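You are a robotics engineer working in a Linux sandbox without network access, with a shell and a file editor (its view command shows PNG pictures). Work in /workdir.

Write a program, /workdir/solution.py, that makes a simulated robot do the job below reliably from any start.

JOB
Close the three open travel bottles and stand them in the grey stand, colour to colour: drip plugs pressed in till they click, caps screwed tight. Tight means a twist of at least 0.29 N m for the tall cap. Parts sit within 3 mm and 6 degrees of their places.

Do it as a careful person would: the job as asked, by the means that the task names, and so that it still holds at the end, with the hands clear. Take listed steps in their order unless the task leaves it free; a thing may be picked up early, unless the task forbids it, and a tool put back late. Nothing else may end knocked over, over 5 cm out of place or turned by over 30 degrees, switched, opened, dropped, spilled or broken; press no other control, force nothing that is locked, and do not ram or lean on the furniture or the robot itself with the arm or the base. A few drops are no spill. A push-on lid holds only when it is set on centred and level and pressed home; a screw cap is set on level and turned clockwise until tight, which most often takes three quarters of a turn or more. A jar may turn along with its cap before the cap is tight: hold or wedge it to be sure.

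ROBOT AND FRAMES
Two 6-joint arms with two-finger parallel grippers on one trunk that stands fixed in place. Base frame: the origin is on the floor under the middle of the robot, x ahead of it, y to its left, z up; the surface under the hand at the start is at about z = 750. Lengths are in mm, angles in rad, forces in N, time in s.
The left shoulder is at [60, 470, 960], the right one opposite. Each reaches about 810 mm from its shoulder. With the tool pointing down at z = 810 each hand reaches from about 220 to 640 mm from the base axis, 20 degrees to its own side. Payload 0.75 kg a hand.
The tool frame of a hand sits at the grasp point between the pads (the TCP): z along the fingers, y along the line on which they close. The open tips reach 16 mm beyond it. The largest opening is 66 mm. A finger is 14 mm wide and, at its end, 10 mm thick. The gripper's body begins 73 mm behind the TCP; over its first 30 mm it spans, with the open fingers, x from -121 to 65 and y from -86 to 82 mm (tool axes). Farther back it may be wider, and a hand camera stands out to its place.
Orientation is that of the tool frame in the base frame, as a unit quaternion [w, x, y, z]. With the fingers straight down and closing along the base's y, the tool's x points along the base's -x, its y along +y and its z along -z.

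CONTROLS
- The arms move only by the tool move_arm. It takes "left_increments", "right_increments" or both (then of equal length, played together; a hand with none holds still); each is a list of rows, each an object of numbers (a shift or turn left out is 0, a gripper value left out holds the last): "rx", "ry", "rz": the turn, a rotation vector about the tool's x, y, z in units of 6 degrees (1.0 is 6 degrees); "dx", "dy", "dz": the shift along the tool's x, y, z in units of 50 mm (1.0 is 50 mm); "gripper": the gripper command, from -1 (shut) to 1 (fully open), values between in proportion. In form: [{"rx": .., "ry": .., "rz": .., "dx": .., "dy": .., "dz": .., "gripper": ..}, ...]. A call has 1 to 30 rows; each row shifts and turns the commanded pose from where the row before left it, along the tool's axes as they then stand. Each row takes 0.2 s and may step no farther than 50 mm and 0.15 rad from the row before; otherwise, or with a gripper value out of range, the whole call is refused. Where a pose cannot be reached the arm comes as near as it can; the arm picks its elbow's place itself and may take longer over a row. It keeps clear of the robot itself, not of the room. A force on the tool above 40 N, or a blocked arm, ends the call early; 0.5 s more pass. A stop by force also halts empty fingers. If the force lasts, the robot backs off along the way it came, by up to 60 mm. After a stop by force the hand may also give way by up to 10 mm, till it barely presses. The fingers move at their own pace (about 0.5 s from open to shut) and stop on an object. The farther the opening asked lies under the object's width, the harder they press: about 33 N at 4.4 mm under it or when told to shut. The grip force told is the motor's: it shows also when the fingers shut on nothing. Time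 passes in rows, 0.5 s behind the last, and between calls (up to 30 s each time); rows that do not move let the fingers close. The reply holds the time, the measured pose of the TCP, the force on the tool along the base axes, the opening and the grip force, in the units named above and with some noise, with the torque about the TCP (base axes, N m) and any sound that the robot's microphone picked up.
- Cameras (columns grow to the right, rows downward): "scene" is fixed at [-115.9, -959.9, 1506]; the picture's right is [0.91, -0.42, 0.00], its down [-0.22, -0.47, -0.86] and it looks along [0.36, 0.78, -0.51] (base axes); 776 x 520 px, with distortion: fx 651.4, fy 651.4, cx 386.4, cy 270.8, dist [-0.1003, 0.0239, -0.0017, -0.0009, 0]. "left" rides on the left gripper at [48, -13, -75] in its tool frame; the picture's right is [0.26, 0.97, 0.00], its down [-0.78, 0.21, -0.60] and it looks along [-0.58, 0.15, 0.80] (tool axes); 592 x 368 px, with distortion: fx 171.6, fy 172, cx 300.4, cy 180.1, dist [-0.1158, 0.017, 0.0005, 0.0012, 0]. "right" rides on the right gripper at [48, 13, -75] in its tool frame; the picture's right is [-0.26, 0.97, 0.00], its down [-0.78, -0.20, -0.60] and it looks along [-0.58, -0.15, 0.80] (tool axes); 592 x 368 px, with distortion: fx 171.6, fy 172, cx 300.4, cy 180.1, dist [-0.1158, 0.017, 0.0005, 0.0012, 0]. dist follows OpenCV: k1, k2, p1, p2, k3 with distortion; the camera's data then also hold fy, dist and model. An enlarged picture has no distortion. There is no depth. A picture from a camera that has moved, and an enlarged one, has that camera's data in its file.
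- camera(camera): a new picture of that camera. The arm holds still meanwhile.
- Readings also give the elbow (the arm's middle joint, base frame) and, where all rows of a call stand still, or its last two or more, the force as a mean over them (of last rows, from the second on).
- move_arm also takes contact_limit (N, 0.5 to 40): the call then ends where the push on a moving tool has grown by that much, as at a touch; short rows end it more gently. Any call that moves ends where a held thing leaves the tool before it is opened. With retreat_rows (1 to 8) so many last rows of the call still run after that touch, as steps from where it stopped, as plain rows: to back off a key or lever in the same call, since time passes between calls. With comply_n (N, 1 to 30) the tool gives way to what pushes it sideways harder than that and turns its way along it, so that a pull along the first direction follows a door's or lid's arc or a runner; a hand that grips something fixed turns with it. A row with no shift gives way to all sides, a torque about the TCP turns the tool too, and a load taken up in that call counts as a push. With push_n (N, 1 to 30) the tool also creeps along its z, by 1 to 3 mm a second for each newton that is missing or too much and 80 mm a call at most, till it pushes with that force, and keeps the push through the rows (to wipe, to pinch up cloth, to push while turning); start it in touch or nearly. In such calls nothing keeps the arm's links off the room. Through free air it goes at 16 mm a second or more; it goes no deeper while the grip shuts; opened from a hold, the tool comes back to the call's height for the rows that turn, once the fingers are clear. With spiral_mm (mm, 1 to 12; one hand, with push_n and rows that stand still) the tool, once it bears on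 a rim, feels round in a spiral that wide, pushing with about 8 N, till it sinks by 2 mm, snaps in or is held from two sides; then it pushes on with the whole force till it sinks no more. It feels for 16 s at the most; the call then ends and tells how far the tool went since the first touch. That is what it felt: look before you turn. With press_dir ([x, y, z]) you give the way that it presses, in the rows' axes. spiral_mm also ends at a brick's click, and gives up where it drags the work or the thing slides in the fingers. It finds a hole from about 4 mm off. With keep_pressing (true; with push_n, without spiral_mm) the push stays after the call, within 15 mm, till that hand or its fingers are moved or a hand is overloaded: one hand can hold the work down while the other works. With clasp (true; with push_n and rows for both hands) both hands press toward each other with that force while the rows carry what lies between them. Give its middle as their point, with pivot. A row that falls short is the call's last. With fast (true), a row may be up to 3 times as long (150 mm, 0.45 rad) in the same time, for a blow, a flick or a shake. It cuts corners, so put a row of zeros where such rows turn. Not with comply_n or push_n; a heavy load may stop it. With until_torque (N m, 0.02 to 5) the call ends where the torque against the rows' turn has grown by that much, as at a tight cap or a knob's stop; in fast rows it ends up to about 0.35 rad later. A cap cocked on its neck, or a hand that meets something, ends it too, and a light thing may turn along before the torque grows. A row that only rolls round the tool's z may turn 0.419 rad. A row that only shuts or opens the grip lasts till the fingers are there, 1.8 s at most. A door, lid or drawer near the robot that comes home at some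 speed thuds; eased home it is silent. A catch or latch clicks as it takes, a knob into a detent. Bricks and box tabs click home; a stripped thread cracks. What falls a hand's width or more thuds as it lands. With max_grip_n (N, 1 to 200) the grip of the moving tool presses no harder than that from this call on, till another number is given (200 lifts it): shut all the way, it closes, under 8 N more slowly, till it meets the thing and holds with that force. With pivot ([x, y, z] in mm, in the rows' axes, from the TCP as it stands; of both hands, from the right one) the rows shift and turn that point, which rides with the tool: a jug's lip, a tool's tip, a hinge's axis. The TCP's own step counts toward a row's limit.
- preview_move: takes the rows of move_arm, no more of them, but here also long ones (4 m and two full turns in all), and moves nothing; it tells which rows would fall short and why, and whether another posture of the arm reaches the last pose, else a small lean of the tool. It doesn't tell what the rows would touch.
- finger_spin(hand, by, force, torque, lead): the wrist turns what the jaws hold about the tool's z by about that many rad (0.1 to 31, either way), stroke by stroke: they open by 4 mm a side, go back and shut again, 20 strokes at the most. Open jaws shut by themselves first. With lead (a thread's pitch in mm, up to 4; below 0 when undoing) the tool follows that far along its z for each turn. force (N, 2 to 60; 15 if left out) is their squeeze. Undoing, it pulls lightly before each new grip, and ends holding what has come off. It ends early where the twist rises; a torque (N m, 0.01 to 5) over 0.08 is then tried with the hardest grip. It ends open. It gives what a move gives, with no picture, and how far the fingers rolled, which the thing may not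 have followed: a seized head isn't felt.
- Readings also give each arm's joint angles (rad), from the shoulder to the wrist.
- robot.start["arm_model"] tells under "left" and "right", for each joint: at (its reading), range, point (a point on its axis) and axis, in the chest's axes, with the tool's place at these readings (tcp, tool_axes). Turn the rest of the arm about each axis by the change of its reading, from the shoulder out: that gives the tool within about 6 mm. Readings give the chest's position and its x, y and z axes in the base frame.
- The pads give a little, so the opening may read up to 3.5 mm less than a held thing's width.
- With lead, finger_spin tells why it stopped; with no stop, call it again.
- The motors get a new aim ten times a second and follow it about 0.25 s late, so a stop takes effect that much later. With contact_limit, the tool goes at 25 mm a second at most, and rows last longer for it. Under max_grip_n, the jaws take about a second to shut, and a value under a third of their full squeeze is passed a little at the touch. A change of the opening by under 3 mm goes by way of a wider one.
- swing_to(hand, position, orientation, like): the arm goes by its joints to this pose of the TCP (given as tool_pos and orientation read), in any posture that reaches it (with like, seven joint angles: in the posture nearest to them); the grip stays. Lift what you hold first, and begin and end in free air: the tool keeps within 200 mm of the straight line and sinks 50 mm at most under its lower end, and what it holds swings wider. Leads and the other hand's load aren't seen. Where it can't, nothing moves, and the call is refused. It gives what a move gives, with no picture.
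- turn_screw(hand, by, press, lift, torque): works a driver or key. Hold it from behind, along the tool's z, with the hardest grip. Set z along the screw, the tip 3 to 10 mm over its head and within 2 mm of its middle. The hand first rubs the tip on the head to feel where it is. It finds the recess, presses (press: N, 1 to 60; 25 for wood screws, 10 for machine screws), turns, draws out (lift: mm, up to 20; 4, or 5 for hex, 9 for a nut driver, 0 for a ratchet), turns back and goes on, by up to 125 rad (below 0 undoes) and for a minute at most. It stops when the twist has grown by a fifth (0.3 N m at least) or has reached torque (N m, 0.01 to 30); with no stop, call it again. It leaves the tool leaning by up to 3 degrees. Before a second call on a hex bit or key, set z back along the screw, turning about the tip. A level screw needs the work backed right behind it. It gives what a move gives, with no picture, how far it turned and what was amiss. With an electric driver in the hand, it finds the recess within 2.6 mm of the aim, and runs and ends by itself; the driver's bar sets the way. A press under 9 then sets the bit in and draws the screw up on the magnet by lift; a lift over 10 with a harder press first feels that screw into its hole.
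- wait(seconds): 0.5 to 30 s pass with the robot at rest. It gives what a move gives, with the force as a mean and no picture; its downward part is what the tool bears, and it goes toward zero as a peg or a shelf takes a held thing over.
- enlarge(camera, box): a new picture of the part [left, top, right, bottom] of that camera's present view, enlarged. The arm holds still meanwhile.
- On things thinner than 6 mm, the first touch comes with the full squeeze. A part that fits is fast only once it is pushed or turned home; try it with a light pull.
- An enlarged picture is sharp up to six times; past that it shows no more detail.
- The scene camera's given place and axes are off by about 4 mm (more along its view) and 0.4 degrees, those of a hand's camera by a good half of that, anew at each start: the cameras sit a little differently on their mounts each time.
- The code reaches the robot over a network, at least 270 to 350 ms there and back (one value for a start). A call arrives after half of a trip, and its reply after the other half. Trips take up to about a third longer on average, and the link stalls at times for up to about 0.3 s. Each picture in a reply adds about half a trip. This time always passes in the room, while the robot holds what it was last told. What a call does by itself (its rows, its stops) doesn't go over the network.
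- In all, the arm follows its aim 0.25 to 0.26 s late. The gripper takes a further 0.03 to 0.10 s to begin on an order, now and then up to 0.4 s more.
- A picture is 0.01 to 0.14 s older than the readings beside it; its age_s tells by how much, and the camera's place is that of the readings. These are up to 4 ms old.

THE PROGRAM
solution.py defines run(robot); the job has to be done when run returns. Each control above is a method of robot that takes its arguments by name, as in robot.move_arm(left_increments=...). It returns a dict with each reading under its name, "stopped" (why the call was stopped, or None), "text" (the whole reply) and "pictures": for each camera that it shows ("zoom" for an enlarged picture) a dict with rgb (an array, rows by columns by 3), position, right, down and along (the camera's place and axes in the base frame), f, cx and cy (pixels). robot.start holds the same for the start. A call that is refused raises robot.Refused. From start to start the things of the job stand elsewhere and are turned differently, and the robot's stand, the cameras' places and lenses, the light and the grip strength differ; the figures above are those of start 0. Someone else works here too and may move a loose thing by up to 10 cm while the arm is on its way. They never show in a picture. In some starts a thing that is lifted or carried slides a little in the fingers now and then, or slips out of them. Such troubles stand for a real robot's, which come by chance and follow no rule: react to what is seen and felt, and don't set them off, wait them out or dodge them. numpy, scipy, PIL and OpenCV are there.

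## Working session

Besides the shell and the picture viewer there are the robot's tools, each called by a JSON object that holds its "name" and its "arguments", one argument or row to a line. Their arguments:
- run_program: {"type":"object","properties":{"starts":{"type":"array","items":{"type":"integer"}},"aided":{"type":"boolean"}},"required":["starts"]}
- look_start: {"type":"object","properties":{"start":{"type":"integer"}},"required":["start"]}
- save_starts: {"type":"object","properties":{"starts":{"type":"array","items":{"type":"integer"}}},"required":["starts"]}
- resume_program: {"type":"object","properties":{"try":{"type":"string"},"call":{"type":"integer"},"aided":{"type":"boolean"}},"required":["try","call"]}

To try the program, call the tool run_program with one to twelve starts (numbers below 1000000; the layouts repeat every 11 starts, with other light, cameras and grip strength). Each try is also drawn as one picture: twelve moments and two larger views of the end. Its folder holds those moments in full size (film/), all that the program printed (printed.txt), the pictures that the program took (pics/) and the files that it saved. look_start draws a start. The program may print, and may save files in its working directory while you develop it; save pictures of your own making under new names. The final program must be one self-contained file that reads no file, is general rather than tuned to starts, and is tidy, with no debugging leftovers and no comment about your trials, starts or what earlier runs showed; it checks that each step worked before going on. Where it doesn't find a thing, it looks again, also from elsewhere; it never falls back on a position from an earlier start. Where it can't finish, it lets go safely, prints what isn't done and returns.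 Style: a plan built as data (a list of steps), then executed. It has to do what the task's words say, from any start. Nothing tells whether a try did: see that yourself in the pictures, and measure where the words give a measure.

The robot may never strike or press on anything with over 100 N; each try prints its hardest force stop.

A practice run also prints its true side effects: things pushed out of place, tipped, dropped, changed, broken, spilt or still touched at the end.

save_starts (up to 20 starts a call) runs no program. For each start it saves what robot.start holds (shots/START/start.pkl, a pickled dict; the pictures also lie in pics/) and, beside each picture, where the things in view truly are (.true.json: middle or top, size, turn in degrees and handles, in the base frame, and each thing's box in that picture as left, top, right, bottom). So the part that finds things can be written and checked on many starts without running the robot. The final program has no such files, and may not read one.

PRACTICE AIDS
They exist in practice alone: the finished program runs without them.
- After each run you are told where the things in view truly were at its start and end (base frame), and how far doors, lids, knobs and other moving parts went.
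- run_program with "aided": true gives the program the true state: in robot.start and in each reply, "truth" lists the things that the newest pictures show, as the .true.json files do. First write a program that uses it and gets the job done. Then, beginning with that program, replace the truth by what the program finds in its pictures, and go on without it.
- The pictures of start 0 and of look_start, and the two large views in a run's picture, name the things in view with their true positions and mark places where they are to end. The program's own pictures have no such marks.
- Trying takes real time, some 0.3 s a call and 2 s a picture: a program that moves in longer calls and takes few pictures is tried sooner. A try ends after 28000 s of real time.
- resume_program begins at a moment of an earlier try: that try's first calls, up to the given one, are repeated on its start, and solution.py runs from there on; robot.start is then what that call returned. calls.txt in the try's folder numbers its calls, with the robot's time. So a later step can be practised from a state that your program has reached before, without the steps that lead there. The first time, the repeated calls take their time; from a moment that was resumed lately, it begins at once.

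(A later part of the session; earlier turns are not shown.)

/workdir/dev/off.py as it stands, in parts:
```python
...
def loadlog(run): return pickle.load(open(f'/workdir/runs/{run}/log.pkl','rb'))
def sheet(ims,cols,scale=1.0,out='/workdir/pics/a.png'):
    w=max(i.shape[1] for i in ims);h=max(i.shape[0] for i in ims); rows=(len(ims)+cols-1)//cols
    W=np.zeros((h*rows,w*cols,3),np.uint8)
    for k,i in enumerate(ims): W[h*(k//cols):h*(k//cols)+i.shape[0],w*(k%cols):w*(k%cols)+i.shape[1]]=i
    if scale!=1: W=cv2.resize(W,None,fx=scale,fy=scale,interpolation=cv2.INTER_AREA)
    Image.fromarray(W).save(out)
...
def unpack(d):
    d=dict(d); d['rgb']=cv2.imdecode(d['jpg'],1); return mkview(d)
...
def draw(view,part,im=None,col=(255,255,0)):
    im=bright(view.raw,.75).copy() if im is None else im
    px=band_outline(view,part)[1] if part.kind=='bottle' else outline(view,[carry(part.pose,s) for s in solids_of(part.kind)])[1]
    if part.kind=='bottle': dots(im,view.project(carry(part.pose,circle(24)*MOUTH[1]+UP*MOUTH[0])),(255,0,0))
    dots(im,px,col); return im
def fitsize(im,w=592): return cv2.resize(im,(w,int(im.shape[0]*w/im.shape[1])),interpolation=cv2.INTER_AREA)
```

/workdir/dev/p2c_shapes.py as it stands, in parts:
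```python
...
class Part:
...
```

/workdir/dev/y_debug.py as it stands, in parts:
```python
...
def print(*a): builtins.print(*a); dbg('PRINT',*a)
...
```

```bash
cd /workdir/dev; cat p8_job.py y_debug.py off.py p2b_outline.py
```

```text
# ---------------------------------------------------------------- the job

@dataclass(frozen=True)
class Step:
    action: str
    subject: str
    words: str

    def __str__(self):
        return self.words.format(self.subject)


PREPARATION = [Step("find_stand", "", "find the stand"),
               *(Step("calibrate", side, "tie the {} hand and its camera to the stand") for side in SIDES),
               Step("find_parts", "", "find the bottles, plugs and caps")]
CLOSING = (("stand_bottle", "stand the {} bottle in its hole"),
           ("press_plug", "press the {} drip plug in till it clicks"),
           ("set_cap", "set the {} cap on its bottle"),
           ("screw_cap", "screw the {} cap tight"))
ATTEMPTS = 5


class Job:
    """The steps of the job. Each checks its result and may be begun again after a setback."""

    def __init__(self, robot):
        self.robot = robot
        self.arms = {side: Arm(robot, side) for side in SIDES}
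        self.eyes = Eyes(robot, self.arms)
        self.room = self.handler = None

    def closing_plan(self):
        """Bottle by bottle toward the farther arm, which holds each from the side that is still free."""
        holder = max(self.arms.values(), key=lambda arm: arm.distance_to(self.room.stand.centre))
        order = sorted(COLOURS, key=lambda colour: -holder.distance_to(self.room.stand.hole(colour)))
        return [Step(action, colour, words) for colour in order for action, words in CLOSING]

    def execute(self, plan):
        """Do the steps in turn and give those left undone; a failure ends the work on its bottle."""
        undone = []
        for step in plan:
            blocked = any(failed.subject not in COLOURS or failed.subject == step.subject for failed in undone)
            if blocked or not self.attempt(step):
                undone.append(step)
        return undone

    def attempt(self, step):
        for _ in range(ATTEMPTS):
            try:
                getattr(self, step.action)(step.subject)
                return True
            except (Setback, self.robot.Refused) as reason:
                print(f"Setback while trying to {step}: {reason}")
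                self.free_hands()
        return False

    def free_hands(self):
        """Put back what is still held, open the fingers and draw the hands away, the upper one first."""
        for _ in range(3 if self.handler else 0):
            try:
                for arm in sorted(self.arms.values(), key=lambda arm: -arm.pose[2, 3]):
                    self.free_hand(arm)
                for arm in sorted(self.arms.values(), key=lambda arm: -arm.pose[2, 3]):
                    self.eyes.mover.rest(arm)
                return
            except (Setback, self.robot.Refused) as reason:
                print(f"Setback while freeing the hands: {reason}")

    def free_hand(self, arm):
        arm.read(self.robot.wait(seconds=0.5))
        if arm.load and arm.width < arm.origin.grip.width - 4:
            arm.load = None
        if arm.load and arm.retreat is None:
            self.handler.put_down(arm.origin)
        elif arm.load or arm.retreat is not None:
            self.handler.let_go(arm)

    # preparation

    def find_stand(self, _):
        self.eyes.find_stand()
        self.room, self.handler = self.eyes.room, Handler(self.eyes)

    def calibrate(self, side):
        self.eyes.calibrate(self.arms[side])

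    def find_parts(self, _):
        self.eyes.search(itertools.product(PROFILES, COLOURS))

    # closing a bottle

    def locate(self, kind, colour):
        if (kind, colour) not in self.room.parts:
            self.eyes.search([(kind, colour)])
        if (kind, colour) not in self.room.parts:
            raise Setback(f"the {colour} {kind} is not in sight")
        return self.room.parts[kind, colour]

    def is_seated(self, part):
        offset = part.foot - self.room.seat(*part.key).foot
        lowest = TIGHT_HEIGHT - SEAT_HEIGHT["cap"] if part.kind == "cap" else 0
        return norm(offset[:2]) < 3.5 and lowest - 3.5 < offset[2] < 3.5 and part.tilt < 6 * DEG

    def fetch(self, kind, colour):
        self.eyes.review()
        self.locate(kind, colour)
        return self.handler.bring(kind, colour)

    def leave_seated(self, arm):
        left = self.handler.let_go(arm)
        if not self.is_seated(self.eyes.confirm(arm, left, 3, 0.03)):
            raise Setback(f"{left} does not sit in its place")

    def stand_bottle(self, colour):
        if not self.is_seated(self.locate("bottle", colour)):
            self.leave_seated(self.fetch("bottle", colour))

    def press_plug(self, colour):
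        self.locate("bottle", colour)
        arm = self.fetch("plug", colour)
        if not self.handler.press(arm):
            raise Setback(f"the {colour} plug did not click")
        self.leave_seated(arm)

    def set_cap(self, colour):
        if not self.is_seated(self.locate("cap", colour)):
            self.leave_seated(self.fetch("cap", colour))

    def screw_cap(self, colour):
        self.locate("bottle", colour)
        self.set_cap(colour)
        self.eyes.review()
        parts = self.room.parts
        move = self.handler.make_room(lambda: self.handler.planner.screwing(parts["bottle", colour], parts["cap", colour]))
        self.handler.screw(move)
        for arm in (move.second.arm, move.first.arm):
            self.handler.let_go(arm)
        cap = self.eyes.confirm(move.second.arm, self.room.seat("cap", colour).shifted(-UP * 3), 3, 0.03)
        if not self.is_seated(cap):
            raise Setback(f"{cap} does not sit square")


def run(robot):
    job = Job(robot)
    undone = job.execute(PREPARATION)
    undone = undone + [Step("", "", "close the bottles")] if undone else job.execute(job.closing_plan())
    job.free_hands()
    for step in undone:
        print(f"Not done: {step}")
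    if not undone:
        print("All three bottles are closed and stand in their holes.")


import pickle, time, traceback, functools, builtins
np.set_printoptions(suppress=True,precision=1,linewidth=250)
LOG=[]; G={}; _F=open('debug.txt','w')
def dbg(*a): builtins.print(f"[{G['robot'].n} {G['robot'].t:.0f}]",*a,file=_F,flush=True)
def print(*a): builtins.print(*a); dbg('PRINT',*a)
_init=View.__init__
def _vi(self,picture):
    _init(self,picture); self.raw=picture['rgb']; self.call=G['robot'].n
View.__init__=_vi
def pack(view):
    return dict(jpg=cv2.imencode('.jpg',np.ascontiguousarray(view.raw),[1,95,cv2.IMWRITE_JPEG_SAMPLING_FACTOR,cv2.IMWRITE_JPEG_SAMPLING_FACTOR_444])[1],focal=view.focal,middle=view.middle,dist=view.dist,told=view.told,pose=view.pose,tool=view.tool,call=view.call)
def packs(sights): return [dict(view=pack(s.view),covers=s.covers,drift=s.drift) for s in sights]
def save(): pickle.dump(LOG,open('log.pkl','wb'))
class Spy:
    def __init__(s,r): s.r=r; s.start=r.start; s.Refused=r.Refused; s.n=0; s.t=0; s.truth=r.start.get('truth',[])
    def note(s,r):
        s.t=r.get('time',s.t)
        if r.get('pictures') and r.get('truth'): s.truth=r['truth']; to_true(np.zeros(3))
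        if r.get('heard') or r.get('stopped'): dbg('   >>',r.get('heard') or '',r.get('stopped') or '')
    def __getattr__(s,k):
        f=getattr(s.r,k)
        def g(**kw):
            s.n+=1; r=f(**kw); s.note(r); return r
        return g
def truth_of(part):
    ts=[t for t in G['robot'].truth if (part.colour+'-banded' if part.kind=='bottle' else 'drip plug' if part.kind=='plug' else 'tall cap') in t['name']]
    return min(ts,key=lambda t:norm(t['centre']-to_true(part.middle))) if ts else None
def to_true(p):
    t=[t for t in G['robot'].truth if t['name']=='bottle stand']
    if t and 'stand' not in G: G['stand']=np.array(t[0]['centre'][:2]+[STAND_Z],float)
    if 'stand' not in G or G.get('job') is None or G['job'].room is None: return p
    return G['stand']+rot_z(np.pi/2)@G['job'].room.stand.local(p)
def versus(part):
    t=truth_of(part); s=f'{part} at {part.middle} tilt {part.tilt/DEG:.1f} az {bearing(part.axis)/DEG:.0f}'
    return s if t is None else s+f" | err {to_true(part.middle)-t['centre']} tilt {t['tilt']} yaw {t['yaw']:.0f}"
def pk(p): return None if p is None else (p.kind,p.colour,p.pose)
def around(owner,name):
    def deco(f):
        old=getattr(owner,name); setattr(owner,name,lambda *a,**k:f(old,*a,**k))
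    return deco
_rec=recognise
def recognise(kinds,colour,spot,floor,sights):
    part,score=_rec(kinds,colour,spot,floor,sights)
    dbg(f'  rec {spot} {score:.2f} n={len(sights)}',versus(part))
    LOG.append(dict(tag='rec',kinds=kinds,colour=colour,spot=spot,floor=floor,sights=packs(sights),pose=part.pose,kind=part.kind,score=score,truth=truth_of(part),mid=to_true(part.middle)))
    return part,score
@around(Eyes,'overview')
def _(old,self):
    o=old(self); LOG.append(dict(tag='overview',sights=packs([s for s,a in o]),stand=(self.room.stand.centre,self.room.stand.heading),parts=[pk(p) for p in self.room.parts.values()])); return o
@around(Eyes,'search')
def _(old,self,wanted):
    wanted=list(wanted); dbg('SEARCH',wanted if len(wanted)<9 else 'all'); old(self,wanted)
    for k in wanted: dbg('   found',versus(self.room.parts[k]) if k in self.room.parts else f'NOT {k}')
@around(Eyes,'calibrate')
def _(old,self,arm):
    old(self,arm)
    dbg(arm.side,'n',len(arm.sightings),'zero',arm.true.zero*1000,'mount',gap(arm.told_mount,arm.mount)[:3],'err',np.array([norm(carry(arm.true.pose(j)@arm.mount@inverse(p),c)-c) for j,p,c,w in arm.sightings]))
@around(Eyes,'fit_from')
def _(old,self,arm,part,*a,**k):
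    seen,sight=old(self,arm,part,*a,**k)
    dbg(f'  fit {arm.side[0]} {sight.share:.2f}',f'NONE {versus(part)}' if seen is None else f'd {seen.middle-part.middle} {versus(seen)}')
    LOG.append(dict(tag='fit',side=arm.side,sight=packs([sight])[0],prior=pk(part),seen=pk(seen),share=sight.share,truth=truth_of(seen or part),mid=to_true((seen or part).middle),width=arm.width))
    return seen,sight
_fp=fit_part
def fit_part(part,sights,*a,**k):
    r=_fp(part,sights,*a,**k); G.setdefault('fits',[]).append(sights[0].share); G['sight']=sights[0]; return r
@around(Eyes,'check_load')
def _(old,self,arm):
    before=arm.load; G['fits']=[]; old(self,arm); v=G['sight'].view
    dbg(f'  load {max(G["fits"]):.2f}/{len(G["fits"])} dfoot {arm.load.foot-before.foot} dtilt {angle_between(arm.load.axis,before.axis)/DEG:.1f} w {arm.width}',versus(arm.load.moved(v.tool)))
    LOG.append(dict(tag='load',side=arm.side,sight=packs([G['sight']])[0],prior=pk(before.moved(v.tool)),seen=pk(arm.load.moved(v.tool)),share=max(G['fits']),truth=truth_of(arm.load.moved(v.tool)),mid=to_true(arm.load.moved(v.tool).middle),width=arm.width))
@around(Eyes,'find_seat')
def _(old,self,arm,seat):
    s=old(self,arm,seat); dbg('  seat',s.foot,'d',s.foot-seat.foot); return s
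@around(Arm,'follow')
def _(old,self,path,learn=0.7,push=0.0):
    try: return old(self,path,learn,push)
    finally:
        e=gap(self.true.pose(path[-1]),self.pose); r=self.reply; o='left' if self.side=='right' else 'right'
        LOG.append(dict(tag='follow',side=self.side,call=G['robot'].n,target=path[-1],joints=self.joints,way=self.way,trim=self.trim,n=len(path),learn=learn,push=push,err=e))
        if G.get('verbose'): dbg(f'      go {self.side[0]} n{len(path)} z {self.pose[2,3]:.1f} e {e[:3]} {e[3:]/DEG} F {self.force}'+(f' push {push} M {self.moment[2]:.2f} other {r[o+"_moment"][2]:.2f} Fo {r[o+"_wrist_force"]}' if push else ''))
@around(Arm,'shut')
def _(old,self):
    old(self); dbg('    shut',self.side[0],self.width,self.reply[self.side+'_gripper_force'])
for _n in ('close_in','sink','press','screw','let_go','put_down'):
    @around(Handler,_n)
    def _(old,self,*a,_n=_n):
        v=G.get('verbose'); G['verbose']=True; dbg('  ',_n)
        try:
            r=old(self,*a)
            if _n in('sink','press','screw'): dbg('  ',_n,'->',r/DEG if _n=='screw' else r)
            return r
        finally: G['verbose']=v
for _n in ('toward_seat','aside','screwing'):
    @around(Planner,_n)
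    def _(old,self,*a,_n=_n):
        m=old(self,*a); f,s=m.first,m.second
        dbg(f"PLAN {_n} {f.part} {f.arm.side} g{f.grip.slant/DEG:.0f}{'f' if f.grip.pose[1,1]<0 else ''} lean {np.arccos(-f.tool[2,2])/DEG:.0f} hd {bearing(f.tool[:3,2])/DEG:.0f} c {f.cost:.1f}+{s.cost:.1f} to {s.part.foot} g{s.grip.slant/DEG:.0f} sweep {m.sweep/DEG:.0f}",[str(b) for b in m.blockers]); return m
@around(Job,'attempt')
def _(old,self,step):
    G['job']=self; dbg('STEP',step); r=old(self,step); save(); return r
_run=run
def run(robot):
    robot=G['robot']=Spy(robot)
    try: _run(robot)
    except Exception: print(traceback.format_exc())
    finally: save()
import glob,pickle,json,time,sys
for _f in sorted(glob.glob('/workdir/dev/p[0-9]*.py')): exec(compile(open(_f).read(),_f,'exec'))
from PIL import Image
np.set_printoptions(suppress=True,precision=2,linewidth=200)
def mkview(d):
    T=d['told']; pic=dict(rgb=d['rgb'],f=d['focal'][0],fy=d['focal'][1],cx=d['middle'][0],cy=d['middle'][1],dist=d['dist'],position=T[:3,3],right=T[:3,0],down=T[:3,1],along=T[:3,2])
    v=View(pic); v.pose=d['pose']; v.tool=d['tool']; v.raw=d['rgb']; v.d=d; return v
def loadlog(run): return pickle.load(open(f'/workdir/runs/{run}/log.pkl','rb'))
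def sheet(ims,cols,scale=1.0,out='/workdir/pics/a.png'):
    w=max(i.shape[1] for i in ims);h=max(i.shape[0] for i in ims); rows=(len(ims)+cols-1)//cols
    W=np.zeros((h*rows,w*cols,3),np.uint8)
    for k,i in enumerate(ims): W[h*(k//cols):h*(k//cols)+i.shape[0],w*(k%cols):w*(k%cols)+i.shape[1]]=i
    if scale!=1: W=cv2.resize(W,None,fx=scale,fy=scale,interpolation=cv2.INTER_AREA)
    Image.fromarray(W).save(out)
def dots(im,px,col=(255,255,0),r=1):
    for p in np.reshape(px,(-1,2)):
        if np.isfinite(p).all() and abs(p).max()<5000: cv2.circle(im,(int(p[0]*8),int(p[1]*8)),int(r*8),col,-1,cv2.LINE_AA,3)
def bright(im,g=0.55): return (255*(im/255.)**g).astype(np.uint8)
def unpack(d):
    d=dict(d); d['rgb']=cv2.imdecode(d['jpg'],1); return mkview(d)
def unpacks(ss): return [Sight(unpack(s['view']),s['covers'],s['drift']) for s in ss]
def draw(view,part,im=None,col=(255,255,0)):
    im=bright(view.raw,.75).copy() if im is None else im
    px=band_outline(view,part)[1] if part.kind=='bottle' else outline(view,[carry(part.pose,s) for s in solids_of(part.kind)])[1]
    if part.kind=='bottle': dots(im,view.project(carry(part.pose,circle(24)*MOUTH[1]+UP*MOUTH[0])),(255,0,0))
    dots(im,px,col); return im
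def fitsize(im,w=592): return cv2.resize(im,(w,int(im.shape[0]*w/im.shape[1])),interpolation=cv2.INTER_AREA)


# ---------------------------------------------------------------- outlines of solids

def hull_of(view, points, pose=None):
    """The corners of a convex solid's outline: their places, their pixels, the sides' normals."""
    pixels = view.project(points, pose)
    order = cv2.convexHull(np.float32(pixels), returnPoints=False)[:, 0]
    points, pixels = points[order], pixels[order]
    sides = np.roll(pixels, -1, 0) - pixels
    return points, pixels, unit(sides[:, ::-1] * [1, -1])


def depth_in(hull, pixels):
    """How far inside a convex outline pixels lie; below zero they are outside."""
    _, corners, normals = hull
    return ((corners * normals).sum(1) - pixels @ normals.T).min(-1)


def outline(view, solids, count=90, pose=None):
    """Points along the joint outline of convex solids, with their pixels and outward normals."""
    hulls = [hull_of(view, solid, pose) for solid in solids]
    lengths = [np.r_[0, np.cumsum(np.linalg.norm(np.roll(h[1], -1, 0) - h[1], axis=1))] for h in hulls]
    step = max(max(run[-1] for run in lengths) / count, 0.7)
    found = []
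    for hull, run in zip(hulls, lengths):
        corners, _, normals = hull
        at = np.arange(step / 2, run[-1], step)
        side = np.searchsorted(run, at) - 1
        share = ((at - run[side]) / (run[side + 1] - run[side]))[:, None]
        points = corners[side] * (1 - share) + np.roll(corners, -1, 0)[side] * share
        pixels = view.project(points, pose)
        free = view.shows(pixels, 2)
        for other in hulls:
            if other is not hull:
                free &= depth_in(other, pixels) < -0.3
        found.append(np.c_[points, pixels, normals[side]][free])
    return np.split(np.concatenate(found), [3, 5], 1)


# ---------------------------------------------------------------- the fingers in the picture

TIP_X, TIP_Z = 2.9, 16.5
FINGER_END = ((0.0, 5.1, 0.15, 1.75), (-40.0, 13.3, 2.0, 19.0))
FINGER_ROOT = (FINGER_END[1], (-80.0, 24.0, 2.0, 34.0))


def finger_solids(width, sections=FINGER_END):
    """Both fingers in the tool's frame; a section is depth, half breadth, inner and outer face."""
    return [np.array([[TIP_X + x * half, way * (width / 2 + y), TIP_Z + depth]
                      for depth, half, *faces in sections for x in (-1, 1) for y in faces])
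            for way in (-1, 1)]


def fit_fingers(view, width):
    """How far the camera sits from its assumed place on the hand, or None if that is unclear."""
    mount = inverse(view.tool) @ view.pose
    scale = view.scale(carry(view.tool, [0, 0, TIP_Z]))
    shift = np.zeros(3)
    for slack in (9.0, 6.0, 4.0, 2.5, 1.5, 1.0, 1.0):
        span = max(2.0, slack * scale)
        points, pixels, normals = outline(view, finger_solids(width), 240, shifted(mount, shift))
        steps, light = profiles(view, "light", pixels, normals, span)
        offset, rise = peaks(steps[3:-3], (light[:, 6:] - light[:, :-6]) / (light[:, 6:] + light[:, :-6] + 30))
        edges = pixels + normals * offset[:, None]
        near_tip = points[:, 2] > TIP_Z - 22
        weight = np.where(points[:, 2] > TIP_Z - 4, 1.0, 0.4) * (rise > 0.1) * near_tip

        def misfit(shift):
            return ((view.project(points, shifted(mount, shift)) - edges) * normals).sum(1) * weight

        shift, _ = robust_fit(misfit, shift, np.full(3, 4.0), max(0.3, span / 6))
    good = (abs(misfit(shift)) < 0.8) & (weight > 0)
    return shift if good.sum() > 0.55 * near_tip.sum() else None
```

```bash
cd /workdir/dev; cat p2a_vision.py; ls /workdir/runs/011_start0 | head -30; ls /workdir/runs/011_start0/pics | wc -l
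```

```text
# ---------------------------------------------------------------- pictures

TINT_WEIGHTS = {"blue": (-1.0, 0.0, 1.0), "pink": (1.0, -2.0, 1.0), "green": (-1.0, 2.0, -1.0)}
TINT_LEVEL = {"blue": 0.09, "pink": 0.09, "green": 0.15}


class View:
    """A picture with its lens, the camera pose that came with it and the corrected pose."""

    def __init__(self, picture):
        self.rgb = cv2.GaussianBlur(np.asarray(picture["rgb"], np.float32), (0, 0), 0.7)
        self.size = np.array(self.rgb.shape[1::-1], float)
        self.focal = np.array([picture["f"], picture.get("fy", picture["f"])], float)
        self.middle = np.array([picture["cx"], picture["cy"]], float)
        self.dist = np.array(picture.get("dist", np.zeros(5)), float)
        axes = np.array([picture["right"], picture["down"], picture["along"]], float).T
        self.told = frame(Rotation.from_matrix(axes).as_matrix(), picture["position"])
        self.pose = self.told
        self.tool = None
        self.layers = {}

    @property
    def eye(self):
        return self.pose[:3, 3]

    def project(self, points, pose=None):
        """Pixels of points; those far outside the lens's field come out far outside the picture."""
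        pose = self.pose if pose is None else pose
        local = (np.asarray(points) - pose[:3, 3]) @ pose[:3, :3]
        depth = np.maximum(local[..., 2], 1.0)
        x, y = local[..., 0] / depth, local[..., 1] / depth
        if self.dist.any():
            k1, k2, p1, p2, k3 = self.dist
            r2 = np.minimum(x * x + y * y, 7.0)
            gain = 1 + r2 * (k1 + r2 * (k2 + r2 * k3))
            xy = np.clip(x * y, -4, 4)
            x, y = (x * gain + 2 * p1 * xy + p2 * (r2 + 2 * np.minimum(x * x, r2)),
                    y * gain + 2 * p2 * xy + p1 * (r2 + 2 * np.minimum(y * y, r2)))
        return np.stack([x, y], -1) * self.focal + self.middle

    def rays(self, pixels):
        plain = (np.asarray(pixels, float) - self.middle) / self.focal
        if self.dist.any():
            criteria = (cv2.TERM_CRITERIA_COUNT, 30, 0)
            plain = cv2.undistortPointsIter(plain.reshape(-1, 1, 2), np.eye(3), self.dist,
                                            None, None, criteria).reshape(plain.shape)
        return unit(np.concatenate([plain, np.ones_like(plain[..., :1])], -1) @ self.pose[:3, :3].T)

    def on_level(self, pixels, height):
        rays = self.rays(pixels)
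        return self.eye + rays * ((height - self.eye[2]) / np.minimum(rays[..., 2:], -1e-3))

    def shows(self, pixels, margin=0.0):
        return ((pixels >= margin) & (pixels <= self.size - 1 - margin)).all(-1)

    def scale(self, point):
        """Pixels to the millimetre at a point."""
        sides = across(unit(point - self.eye))
        return float(np.mean([norm(self.project(point + s) - self.project(point)) for s in sides]))

    def layer(self, name):
        """A colour's strength regardless of shade, or the brightness for the name "light"."""
        if name not in self.layers:
            total = self.rgb.sum(-1)
            self.layers[name] = (total / 3 if name == "light"
                                 else self.rgb @ np.float32(TINT_WEIGHTS[name]) / (total + 40))
        return self.layers[name]

    def mask(self, colour):
        return self.layer(colour) > TINT_LEVEL[colour]

    def sample(self, name, pixels, outside=np.nan):
        where = [pixels[..., 1], pixels[..., 0]]
        return map_coordinates(self.layer(name), where, order=1, cval=outside)

    def is_black(self, pixels):
        """Where the picture shows the robot's own black parts."""
        tint = np.max([self.sample(c, pixels, 0) / TINT_LEVEL[c] for c in COLOURS], 0)
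        return (self.sample("light", pixels, 0) < 42) & (tint < 1)


def profiles(view, name, pixels, normals, span):
    steps = np.arange(-span - 1.5, span + 1.6, 0.5)
    return steps, view.sample(name, pixels[:, None] + steps[:, None] * normals[:, None])


def peaks(steps, response):
    """The sub-pixel place and the height of each row's greatest value."""
    response = np.nan_to_num(response, nan=-1.0)
    rows = np.arange(len(response))
    best = np.clip(response.argmax(1), 1, response.shape[1] - 2)
    before, top, after = (response[rows, best + k] for k in (-1, 0, 1))
    fine = np.clip((before - after) / (2 * np.minimum(before - 2 * top + after, -1e-6)), -1, 1)
    return steps[best] + fine * 0.5, top


def colour_edges(view, colour, pixels, normals, span):
    """Where a colour ends along outward normals, and which of these edges are usable."""
    steps, values = profiles(view, colour, pixels, normals, span)
    offset, fall = peaks(steps[3:-3], values[:, :-6] - values[:, 6:])
    edges = pixels + normals * offset[:, None]
    inside = view.sample(colour, edges - 2 * normals, 0) > 0.8 * TINT_LEVEL[colour]
    return edges, (fall > 0.45 * TINT_LEVEL[colour]) & inside


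def robust_fit(residuals, guess, sigma, width, rounds=4):
    """Gauss-Newton with Cauchy weights of that width and a prior about zero; also the curvature."""
    x = np.array(guess, float)
    steps = np.diag(np.minimum(sigma, 1.0) * 1e-3)
    for _ in range(rounds):
        error = residuals(x)
        slope = np.array([(residuals(x + s) - error) / s.sum() for s in steps]).T
        weight = 1 / (1 + (error / width) ** 2) / (3 * width) ** 2
        curvature = slope.T @ (slope * weight[:, None])
        x -= np.linalg.solve(curvature + np.diag(sigma ** -2.0),
                             slope.T @ (weight * error) + x / sigma ** 2)
    return x, curvature


def circle(count):
    angles = np.arange(count) * 2 * np.pi / count
    return np.c_[np.cos(angles), np.sin(angles), np.zeros(count)]


def loop_normals(view, points, outward, pose=None):
    """Pixels of a closed loop of points, with the normals that point the outward way."""
    pixels = view.project(points, pose)
    tangent = np.roll(pixels, -1, 0) - np.roll(pixels, 1, 0)
    normals = unit(tangent[:, ::-1] * [1, -1])
    side = ((view.project(points + 0.1 * outward, pose) - pixels) * normals).sum(1)
    return pixels, normals * np.sign(side)[:, None]


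# ---------------------------------------------------------------- the stand

@dataclass
class Stand:
    centre: np.ndarray
    heading: float

    def hole(self, colour):
        return self.centre + level(self.heading) * HOLE_OFFSET[colour]

    def local(self, points):
        return (np.asarray(points) - self.centre) @ rot_z(self.heading)


def spot_stand(view, around, reach):
    """The best match for the three rings in a top view of the picture, and its score (0 to 1)."""
    cell = 2.5
    ticks = np.arange(-reach - 90, reach + 90, cell)
    ground = np.stack(np.meshgrid(around[0] + ticks, around[1] + ticks, [STAND_Z]), -1)[:, :, 0]
    pixels = view.project(ground).astype(np.float32)
    radius = np.hypot(*np.meshgrid(np.arange(-14, 15), np.arange(-14, 15))) * cell
    ring, blank = (radius > 18.5) & (radius < 25.5), (radius < 14) | ((radius > 29) & (radius < 35))
    kernel = np.float32(ring / ring.sum() - blank / blank.sum())
    match = {}
    for colour in COLOURS:
        top = cv2.remap(np.float32(view.mask(colour)), pixels, None, cv2.INTER_LINEAR)
        match[colour] = cv2.dilate(cv2.filter2D(top, -1, kernel), np.ones((3, 3)))
    best = (-1.0, None)
    for heading in np.arange(0, 360, 3) * DEG:
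        total = 0
        for colour in COLOURS:
            shift = np.c_[np.eye(2), -level(heading)[:2] * HOLE_OFFSET[colour] / cell]
            total = total + cv2.warpAffine(match[colour], shift, match[colour].shape) / 3
        total = cv2.GaussianBlur(total, (0, 0), 1)
        where = np.unravel_index(total.argmax(), total.shape)
        if total[where] > best[0]:
            best = (float(total[where]), Stand(ground[where].astype(float), heading))
    return best[1], best[0]


def fit_to_stand(view, stand, start, sigma):
    """Move the camera till the stand's rings lie on their picture.

    Returns the camera's pose, the curvature of the fit and the share of the rings that was seen.
    """
    ring = circle(60)
    pivot = frame(np.eye(3), stand.centre)

    def camera(x):
        return pivot @ nudge(x) @ inverse(pivot) @ start

    x, scale = np.zeros(6), view.scale(stand.centre)
    for slack in (5.0, 4.0, 2.5, 1.5, 1.0, 1.0):
        span = max(2.0, slack * scale)
        found = []
        for colour, (radius, way) in itertools.product(COLOURS, zip(RING_RADII, (-1, 1))):
            points = stand.hole(colour) + ring * radius
            pixels, normals = loop_normals(view, points, ring * way, camera(x))
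            edges, usable = colour_edges(view, colour, pixels, normals, span)
            found.append(np.c_[points, edges, normals][usable])
        points, edges, normals = np.split(np.concatenate(found), [3, 5], 1)

        def misfit(x):
            return ((view.project(points, camera(x)) - edges) * normals).sum(1)

        x, curvature = robust_fit(misfit, x, np.array(sigma), max(0.4, span / 8))
    return camera(x), curvature, (abs(misfit(x)) < max(0.8, 0.35 * scale)).sum() / (6 * len(ring))


def stand_as_seen(stand, seen):
    """The change of a camera's pose that makes a stand seen at one place lie at another."""
    return frame(rot_z(stand.heading), stand.centre) @ inverse(frame(rot_z(seen.heading), seen.centre))


def settle_stand(view, rough):
    """The stand's place on its level, fitted finely to one picture."""
    pose, _, _ = fit_to_stand(view, rough, view.pose, [20, 20, 0.01, 1e-4, 1e-4, 0.1])
    change = view.pose @ inverse(pose)
    return Stand(np.r_[carry(change, rough.centre)[:2], STAND_Z], rough.heading + turn_of(change)[2])
calls.txt
debug.txt
film
film.png
log.pkl
pics
printed.txt
solution.py
804
```

```bash
cd /workdir/runs/011_start0; cat printed.txt | head -50; grep -v " go " debug.txt | cut -c1-200 | sed -n 20,140p
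```

```text
Setback while trying to press the green drip plug in till it clicks: the green plug is not where it was
Setback while trying to set the green cap on its bottle: the green cap is not where it was
Setback while trying to set the green cap on its bottle: the green cap is not in sight
Setback while trying to set the green cap on its bottle: the green cap is not in sight
Setback while trying to set the green cap on its bottle: the green cap is not in sight
Setback while trying to set the green cap on its bottle: the green cap is not in sight
Setback while trying to set the blue cap on its bottle: the blue cap keeps catching on the rim
Setback while trying to set the blue cap on its bottle: the blue cap is not where it was
Setback while trying to set the blue cap on its bottle: the blue cap does not sit in its place
Setback while trying to set the blue cap on its bottle: the blue cap is not where it was
Setback while trying to set the blue cap on its bottle: the blue cap does not sit in its place
Not done: set the green cap on its bottle
Not done: screw the green cap tight
Not done: set the blue cap on its bottle
Not done: screw the blue cap tight
[116 180]   rec [343.   93.3 765. ] 0.12 n=3 the blue cap at [344.7  90.9 769.7] tilt 98.6 az 100 | err [  59.7 -187.5    3.7] tilt 0 yaw -178
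[119 199]   fit r 1.00 d [-0.8  0.2 -1.1] the green cap at [ 320.6 -259.1  763.4] tilt 88.7 az 88 | err [ 0.7 -0.4 -0.6] tilt 90 yaw -2
[119 199]    found the blue bottle at [556.3 -28.  796. ] tilt 0.0 az 0 | err [-4.  -3.9  0. ] tilt 0 yaw 63
[119 199]    found the pink bottle at [458.8 188.  801.6] tilt 0.2 az 24 | err [-1.  -0.7 -0.4] tilt 0 yaw 126
[119 199]    found the green bottle at [384.4 182.3 801.2] tilt 0.2 az 24 | err [-0.4 -0.1 -0.8] tilt 0 yaw 137
[119 199]    found the blue plug at [ 406.8 -181.3  767.5] tilt 0.0 az 0 | err [ 1.1 -0.8 -0.5] tilt 6 yaw 160
[119 199]    found the pink plug at [482.9  -7.8 767.5] tilt 0.0 az 0 | err [1.6 0.5 0.5] tilt 0 yaw 162
[119 199]    found the green plug at [452.3 107.2 767.5] tilt 0.0 az 0 | err [2.3 1.6 0.5] tilt 0 yaw -168
[119 199]    found the blue cap at [283.5 279.4 766.5] tilt 0.0 az 0 | err [-1.   1.2  0.5] tilt 0 yaw -178
[119 199]    found the pink cap at [ 438.  -131.2  772.5] tilt 0.0 az 0 | err [ 2.4 -0.8  0.5] tilt 0 yaw 139
[119 199]    found the green cap at [ 320.6 -259.1  763.4] tilt 91.3 az -92 | err [ 0.7 -0.4 -0.6] tilt 90 yaw -2
[119 199] STEP stand the green bottle in its hole
[122 199] PLAN toward_seat the green bottle left g15 lean 15 hd -46 c 0.0+0.0 to [349.4 -64.6 762. ] g15 sweep 0 []
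[123 208]    close_in
[126 213]   fit l 0.87 d [-0.2  0.3  0.7] the green bottle at [384.2 182.6 801.9] tilt 0.2 az 41 | err [-0.6  0.2 -0.1] tilt 0 yaw 137
[129 217]   fit l 0.72 d [ 0.  -0.2 -0.7] the green bottle at [384.2 182.4 801.3] tilt 0.2 az 45 | err [-0.6 -0.1 -0.7] tilt 0 yaw 137
[131 221]     shut l 34.3 33.5
[134 226]   load 0.98/1 dfoot [-3.   0.3  0.6] dtilt 1.9 w 33.8 the green bottle at [347.6 -63.1 847.1] tilt 1.5 az 139 | err [-0.8  0.6  0.1] tilt 1 yaw 127
[135 226]   seat [348.9 -64.9 762. ] d [-0.5 -0.3 -0. ]
[135 226]    sink
[143 240]    sink -> True
[143 240]    let_go
[147 245]   fit l 0.81 d [-0.9  2.4  0.4] the green bottle at [348.7 -63.1 809.4] tilt 0.3 az 98 | err [-0.7  0.6  1.4] tilt 0 yaw 127
[147 245] STEP press the green drip plug in till it clicks
[150 245] PLAN toward_seat the green plug left g15 lean 15 hd -75 c 0.1+1.0 to [348.7 -62.8 845.8] g15 sweep 0 []
[150 245]    close_in
[153 256]   fit l 0.00 NONE the green plug at [452.3 107.2 767.5] tilt 0.0 az 0 | err [-30.7  78.6   0.5] tilt 0 yaw -175
[153 256] PRINT Setback while trying to press the green drip plug in till it clicks: the green plug is not where it was
[160 266] SEARCH [('plug', 'green')]
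[169 276]   rec [481.2  27.7 765. ] 0.85 n=3 the green plug at [485.8  29.6 762.8] tilt 1.1 az -163 | err [ 2.7  0.9 -4.2] tilt 0 yaw -175
[169 276]    found the green plug at [485.8  29.6 767.5] tilt 0.0 az 0 | err [2.7 0.9 0.5] tilt 0 yaw -175
[169 276] PLAN toward_seat the green plug left g15 lean 15 hd -45 c 0.0+1.0 to [348.7 -62.8 845.8] g15 sweep 0 []
[170 287]    close_in
[173 292]   fit l 0.93 d [-3.  -1.1 -0.7] the green plug at [482.8  28.5 766.8] tilt 0.8 az 137 | err [-0.3 -0.2 -0.2] tilt 0 yaw -175
[178 298]   fit l 0.91 d [-0.1 -0.2 -0.2] the green plug at [482.8  28.3 766.5] tilt 0.7 az 146 | err [-0.4 -0.4 -0.5] tilt 0 yaw -175
[181 303]     shut l 11.4 32.9
[185 310]   load 0.91/1 dfoot [-1.7  0.3 -1.2] dtilt 0.5 w 11.4 the green plug at [315.9 -72.  890.5] tilt 0.3 az 31 | err [ 0.5 -0.3 -0.5] tilt 1 yaw 156
[186 310]   fit l 0.82 d [-0.2 -0.   0.3] the green bottle at [348.5 -63.1 809.7] tilt 0.4 az 106 | err [-0.9  0.5  1.7] tilt 0 yaw 127
[186 310]   seat [348.4 -62.8 845.8] d [-0.3 -0.   0. ]
[186 310]    sink
[194 323]    sink -> True
[194 323]    press
[195 324]    >> snap 
[196 326]    press -> True
[196 326]    let_go
[200 330]   fit l 0.84 d [-0.2  0.9  0.5] the green plug at [348.9 -63.3 858.3] tilt 0.2 az 73 | err [-0.5  0.4  0.3] tilt 0 yaw 156
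[200 330] STEP set the green cap on its bottle
[203 330] PLAN toward_seat the green cap right g60f lean 31 hd 88 c 0.7+0.3 to [348.7 -62.8 843. ] g60 sweep 0 []
[204 340]    close_in
[207 347]   fit r 0.89 d [-0.2  0.7  0. ] the green cap at [ 320.3 -258.4  763.4] tilt 89.6 az -91 | err [ 0.4  0.3 -0.6] tilt 90 yaw -2
[211 352]   fit r 0.89 d [-0.1  0.5  0.3] the green cap at [ 320.2 -257.9  763.8] tilt 89.8 az -91 | err [ 0.3  0.9 -0.2] tilt 90 yaw -2
[213 356]     shut r 26.8 32.5
[216 362]   load 0.57/7 dfoot [2.4 0.4 3.1] dtilt 11.3 w 27.1 the green cap at [323.8 -86.6 899.2] tilt 10.9 az 133 | err [ 1.3 -0.9  0.2] tilt 1 yaw 31
[217 362]   fit r 0.85 d [ 0.  -0.5  0.1] the green plug at [348.9 -63.8 858.4] tilt 0.2 az 58 | err [-0.5 -0.1  0.4] tilt 0 yaw 156
[217 362]   seat [348.9 -63.8 843. ] d [ 0.2 -1.   0. ]
[217 362]    sink
[225 376]    sink -> False
[227 378]   load 0.61/7 dfoot [-2.9 -0.3 -2.7] dtilt 12.1 w 27.1 the green cap at [324.7 -86.9 899.4] tilt 1.0 az -2 | err [ 1.3 -0.2 -0.6] tilt 1 yaw 31
[228 378]   fit r 0.88 d [0.7 0.2 0.2] the green plug at [349.6 -63.1 858.4] tilt 0.2 az 66 | err [0.1 0.5 0.4] tilt 0 yaw 157
[228 378]   seat [349.6 -63.1 843. ] d [ 0.9 -0.3  0. ]
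[228 378]    sink
[236 392]    sink -> False
[238 394]   load 0.60/7 dfoot [2.6 0.3 2.8] dtilt 11.4 w 27.1 the green cap at [327.  -85.8 900.7] tilt 10.6 az 134 | err [ 1.6 -1.1 -0.3] tilt 1 yaw 31
[239 394]   fit r 0.85 d [ 0.5 -0.1  0.2] the green plug at [349.4 -63.4 858.5] tilt 0.4 az 54 | err [-0.   0.2  0.5] tilt 0 yaw 158
[239 394]   seat [349.4 -63.4 843. ] d [ 0.7 -0.6  0. ]
[239 394]    sink
[247 408]    sink -> False
[249 410]   load 0.56/7 dfoot [12.2  0.2  6.9] dtilt 31.4 w 27.1 the green cap at [328.8 -87.7 905.1] tilt 41.8 az 135 | err [ 4.3 -4.   3.1] tilt 1 yaw 31
[250 410]   fit r 0.78 d [ 0.1 -0.1  0.1] the green plug at [349.  -63.3 858.4] tilt 0.3 az 65 | err [-0.4  0.3  0.4] tilt 0 yaw 158
[250 410]   seat [349.  -63.4 843. ] d [ 0.3 -0.5  0. ]
[250 410]    sink
[259 428]    sink -> False
[263 434]   load 0.60/7 dfoot [-0.  0.  0.] dtilt 0.2 w 27.1 the green cap at [328.8 -90.2 904.9] tilt 42.3 az 136 | err [ 4.3 -4.5  2.9] tilt 0 yaw 31
[264 434]   fit r 0.90 d [-0.2 -0.2  0.2] the green plug at [348.7 -63.5 858.4] tilt 0.4 az 56 | err [-0.7  0.1  0.4] tilt 0 yaw 155
[264 434]   seat [348.7 -63.5 843. ] d [ 0.  -0.7  0. ]
[264 434]    sink
[273 451]    sink -> False
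[277 457]   load 0.61/7 dfoot [-0.  0.  0.] dtilt 0.1 w 27.1 the green cap at [328.8 -90.  905.5] tilt 41.8 az 135 | err [ 4.3 -4.3  3.5] tilt 0 yaw 31
[278 457]   fit r 0.86 d [-0.1 -0.3  0.2] the green plug at [348.8 -63.6 858.5] tilt 0.3 az 54 | err [-0.6  0.1  0.5] tilt 0 yaw 153
[278 457]   seat [348.8 -63.6 843. ] d [ 0.1 -0.8  0. ]
[278 457]    sink
[283 468]    sink -> True
[283 468]    let_go
[286 473]    >> thud 
[287 473]   fit r 0.11 NONE the green cap at [347.8 -58.9 861.2] tilt 0.7 az -113 | err [-87.6  71.8  89.2] tilt 0 yaw 139
[287 473] PRINT Setback while trying to set the green cap on its bottle: the green cap is not where it was
[290 482] SEARCH [('cap', 'green')]
[300 492]   rec [385.3 -26.5 765. ] 0.13 n=3 the green cap at [384.7 -30.4 771.3] tilt 111.8 az -7 | err [-50.6 100.1  -0.7] tilt 0 yaw 139
[335 533]   rec [385.3 -26.5 765. ] 0.14 n=3 the green cap at [389.1 -24.1 772.3] tilt 101.6 az 93 | err [-46.2 106.5   0.3] tilt 0 yaw 139
[338 533]    found NOT ('cap', 'green')
[338 533] PRINT Setback while trying to set the green cap on its bottle: the green cap is not in sight
[342 549] SEARCH [('cap', 'green')]
[350 557]   rec [385.3 -26.5 765. ] 0.14 n=3 the green cap at [388.9 -24.4 772.4] tilt 102.7 az 91 | err [-46.4 106.2   0.4] tilt 0 yaw 139
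[385 598]   rec [385.3 -26.5 765. ] 0.14 n=3 the green cap at [385.1 -30.2 771.5] tilt 109.0 az -9 | err [-50.2 100.3  -0.5] tilt 0 yaw 139
[388 598]    found NOT ('cap', 'green')
[388 598] PRINT Setback while trying to set the green cap on its bottle: the green cap is not in sight
[392 614] SEARCH [('cap', 'green')]
[400 622]   rec [385.3 -26.5 765. ] 0.13 n=3 the green cap at [384.8 -30.3 771.2] tilt 110.5 az -8 | err [-50.5 100.2  -0.8] tilt 0 yaw 139
[435 664]   rec [385.3 -26.5 765. ] 0.14 n=3 the green cap at [384.7 -30.5 771.9] tilt 102.6 az -2 | err [-50.6 100.1  -0.1] tilt 0 yaw 139
[438 664]    found NOT ('cap', 'green')
[438 664] PRINT Setback while trying to set the green cap on its bottle: the green cap is not in sight
[442 680] SEARCH [('cap', 'green')]
[450 688]   rec [385.3 -26.5 765. ] 0.13 n=3 the green cap at [385.  -30.5 770.9] tilt 111.9 az -5 | err [-50.3 100.1  -1.1] tilt 0 yaw 139
[485 730]   rec [385.3 -26.5 765. ] 0.12 n=3 the green cap at [389.6 -23.7 772.2] tilt 101.6 az 91 | err [-45.7 106.9   0.2] tilt 0 yaw 139
[488 730]    found NOT ('cap', 'green')
[488 730] PRINT Setback while trying to set the green cap on its bottle: the green cap is not in sight
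[492 746] STEP stand the pink bottle in its hole
[495 746] PLAN toward_seat the pink bottle left g15 lean 15 hd -31 c 0.0+0.0 to [349.3  -4.6 762. ] g15 sweep 0 []
[495 746]    close_in
[498 755]   fit l 1.00 d [0.2 0.8 0.2] the pink bottle at [459.  188.7 801.8] tilt 0.2 az 41 | err [-0.8  0.1 -0.2] tilt 0 yaw 126
[500 758]   fit l 0.82 d [ 0.3 -0.1 -0.8] the pink bottle at [459.3 188.6 801. ] tilt 0.2 az 36 | err [-0.5 -0.  -1. ] tilt 0 yaw 126
[503 763]     shut l 34.3 33.1
[506 768]   load 1.00/1 dfoot [-2.1 -0.4  0.4] dtilt 1.9 w 34.3 the pink bottle at [348.1  -5.6 850.2] tilt 1.8 az 114 | err [-0.2  0.  -0.8] tilt 1 yaw 96
[507 768]   seat [349.2  -4.5 761.8] d [-0.1  0.1 -0.2]
[507 768]    sink
[515 782]    sink -> True
[515 782]    let_go
[519 787]   fit l 0.94 d [-1.4  1.8  0.7] the pink bottle at [348.8  -3.6 809.1] tilt 0.2 az 84 | err [-0.4  1.   1.1] tilt 0 yaw 96
[519 787] STEP press the pink drip plug in till it clicks
[522 787] PLAN toward_seat the pink plug right g15 lean 15 hd 45 c 0.0+0.8 to [348.8  -3.4 845.8] g15 sweep 0 []
[523 797]    close_in
```

```bash
cd /workdir/dev; cat > e1.py <<'EOF'
from off import *
ims=[]
for run in ('011_start0','011_start1','011_start5'):
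    L=[e for e in loadlog(run) if e['tag']=='load' and e['seen'][0]=='cap']
    print(run,len(L),[e['sight']['view']['call'] for e in L])
    for e in L[:1]+L[6:7]+L[-1:]:
        v=unpack(e['sight']['view']); p=Part(*e['seen'])
        im=draw(v,p); cv2.putText(im,f"{run[-1]} {v.d['call']} {e['share']:.2f}",(5,20),0,.6,(255,255,255),2)
        ims.append(fitsize(im))
sheet(ims,3)
EOF
python3 e1.py
```

```text
011_start0 32 [216, 227, 238, 249, 263, 277, 571, 734, 747, 758, 769, 780, 793, 804, 815, 829, 850, 861, 870, 883, 896, 907, 918, 931, 975, 988, 1001, 1052, 1065, 1079, 1093, 1107]
011_start1 15 [179, 283, 294, 462, 470, 481, 492, 505, 516, 529, 539, 553, 573, 819, 899]
011_start5 11 [202, 223, 248, 273, 299, 326, 648, 694, 724, 754, 786]
```

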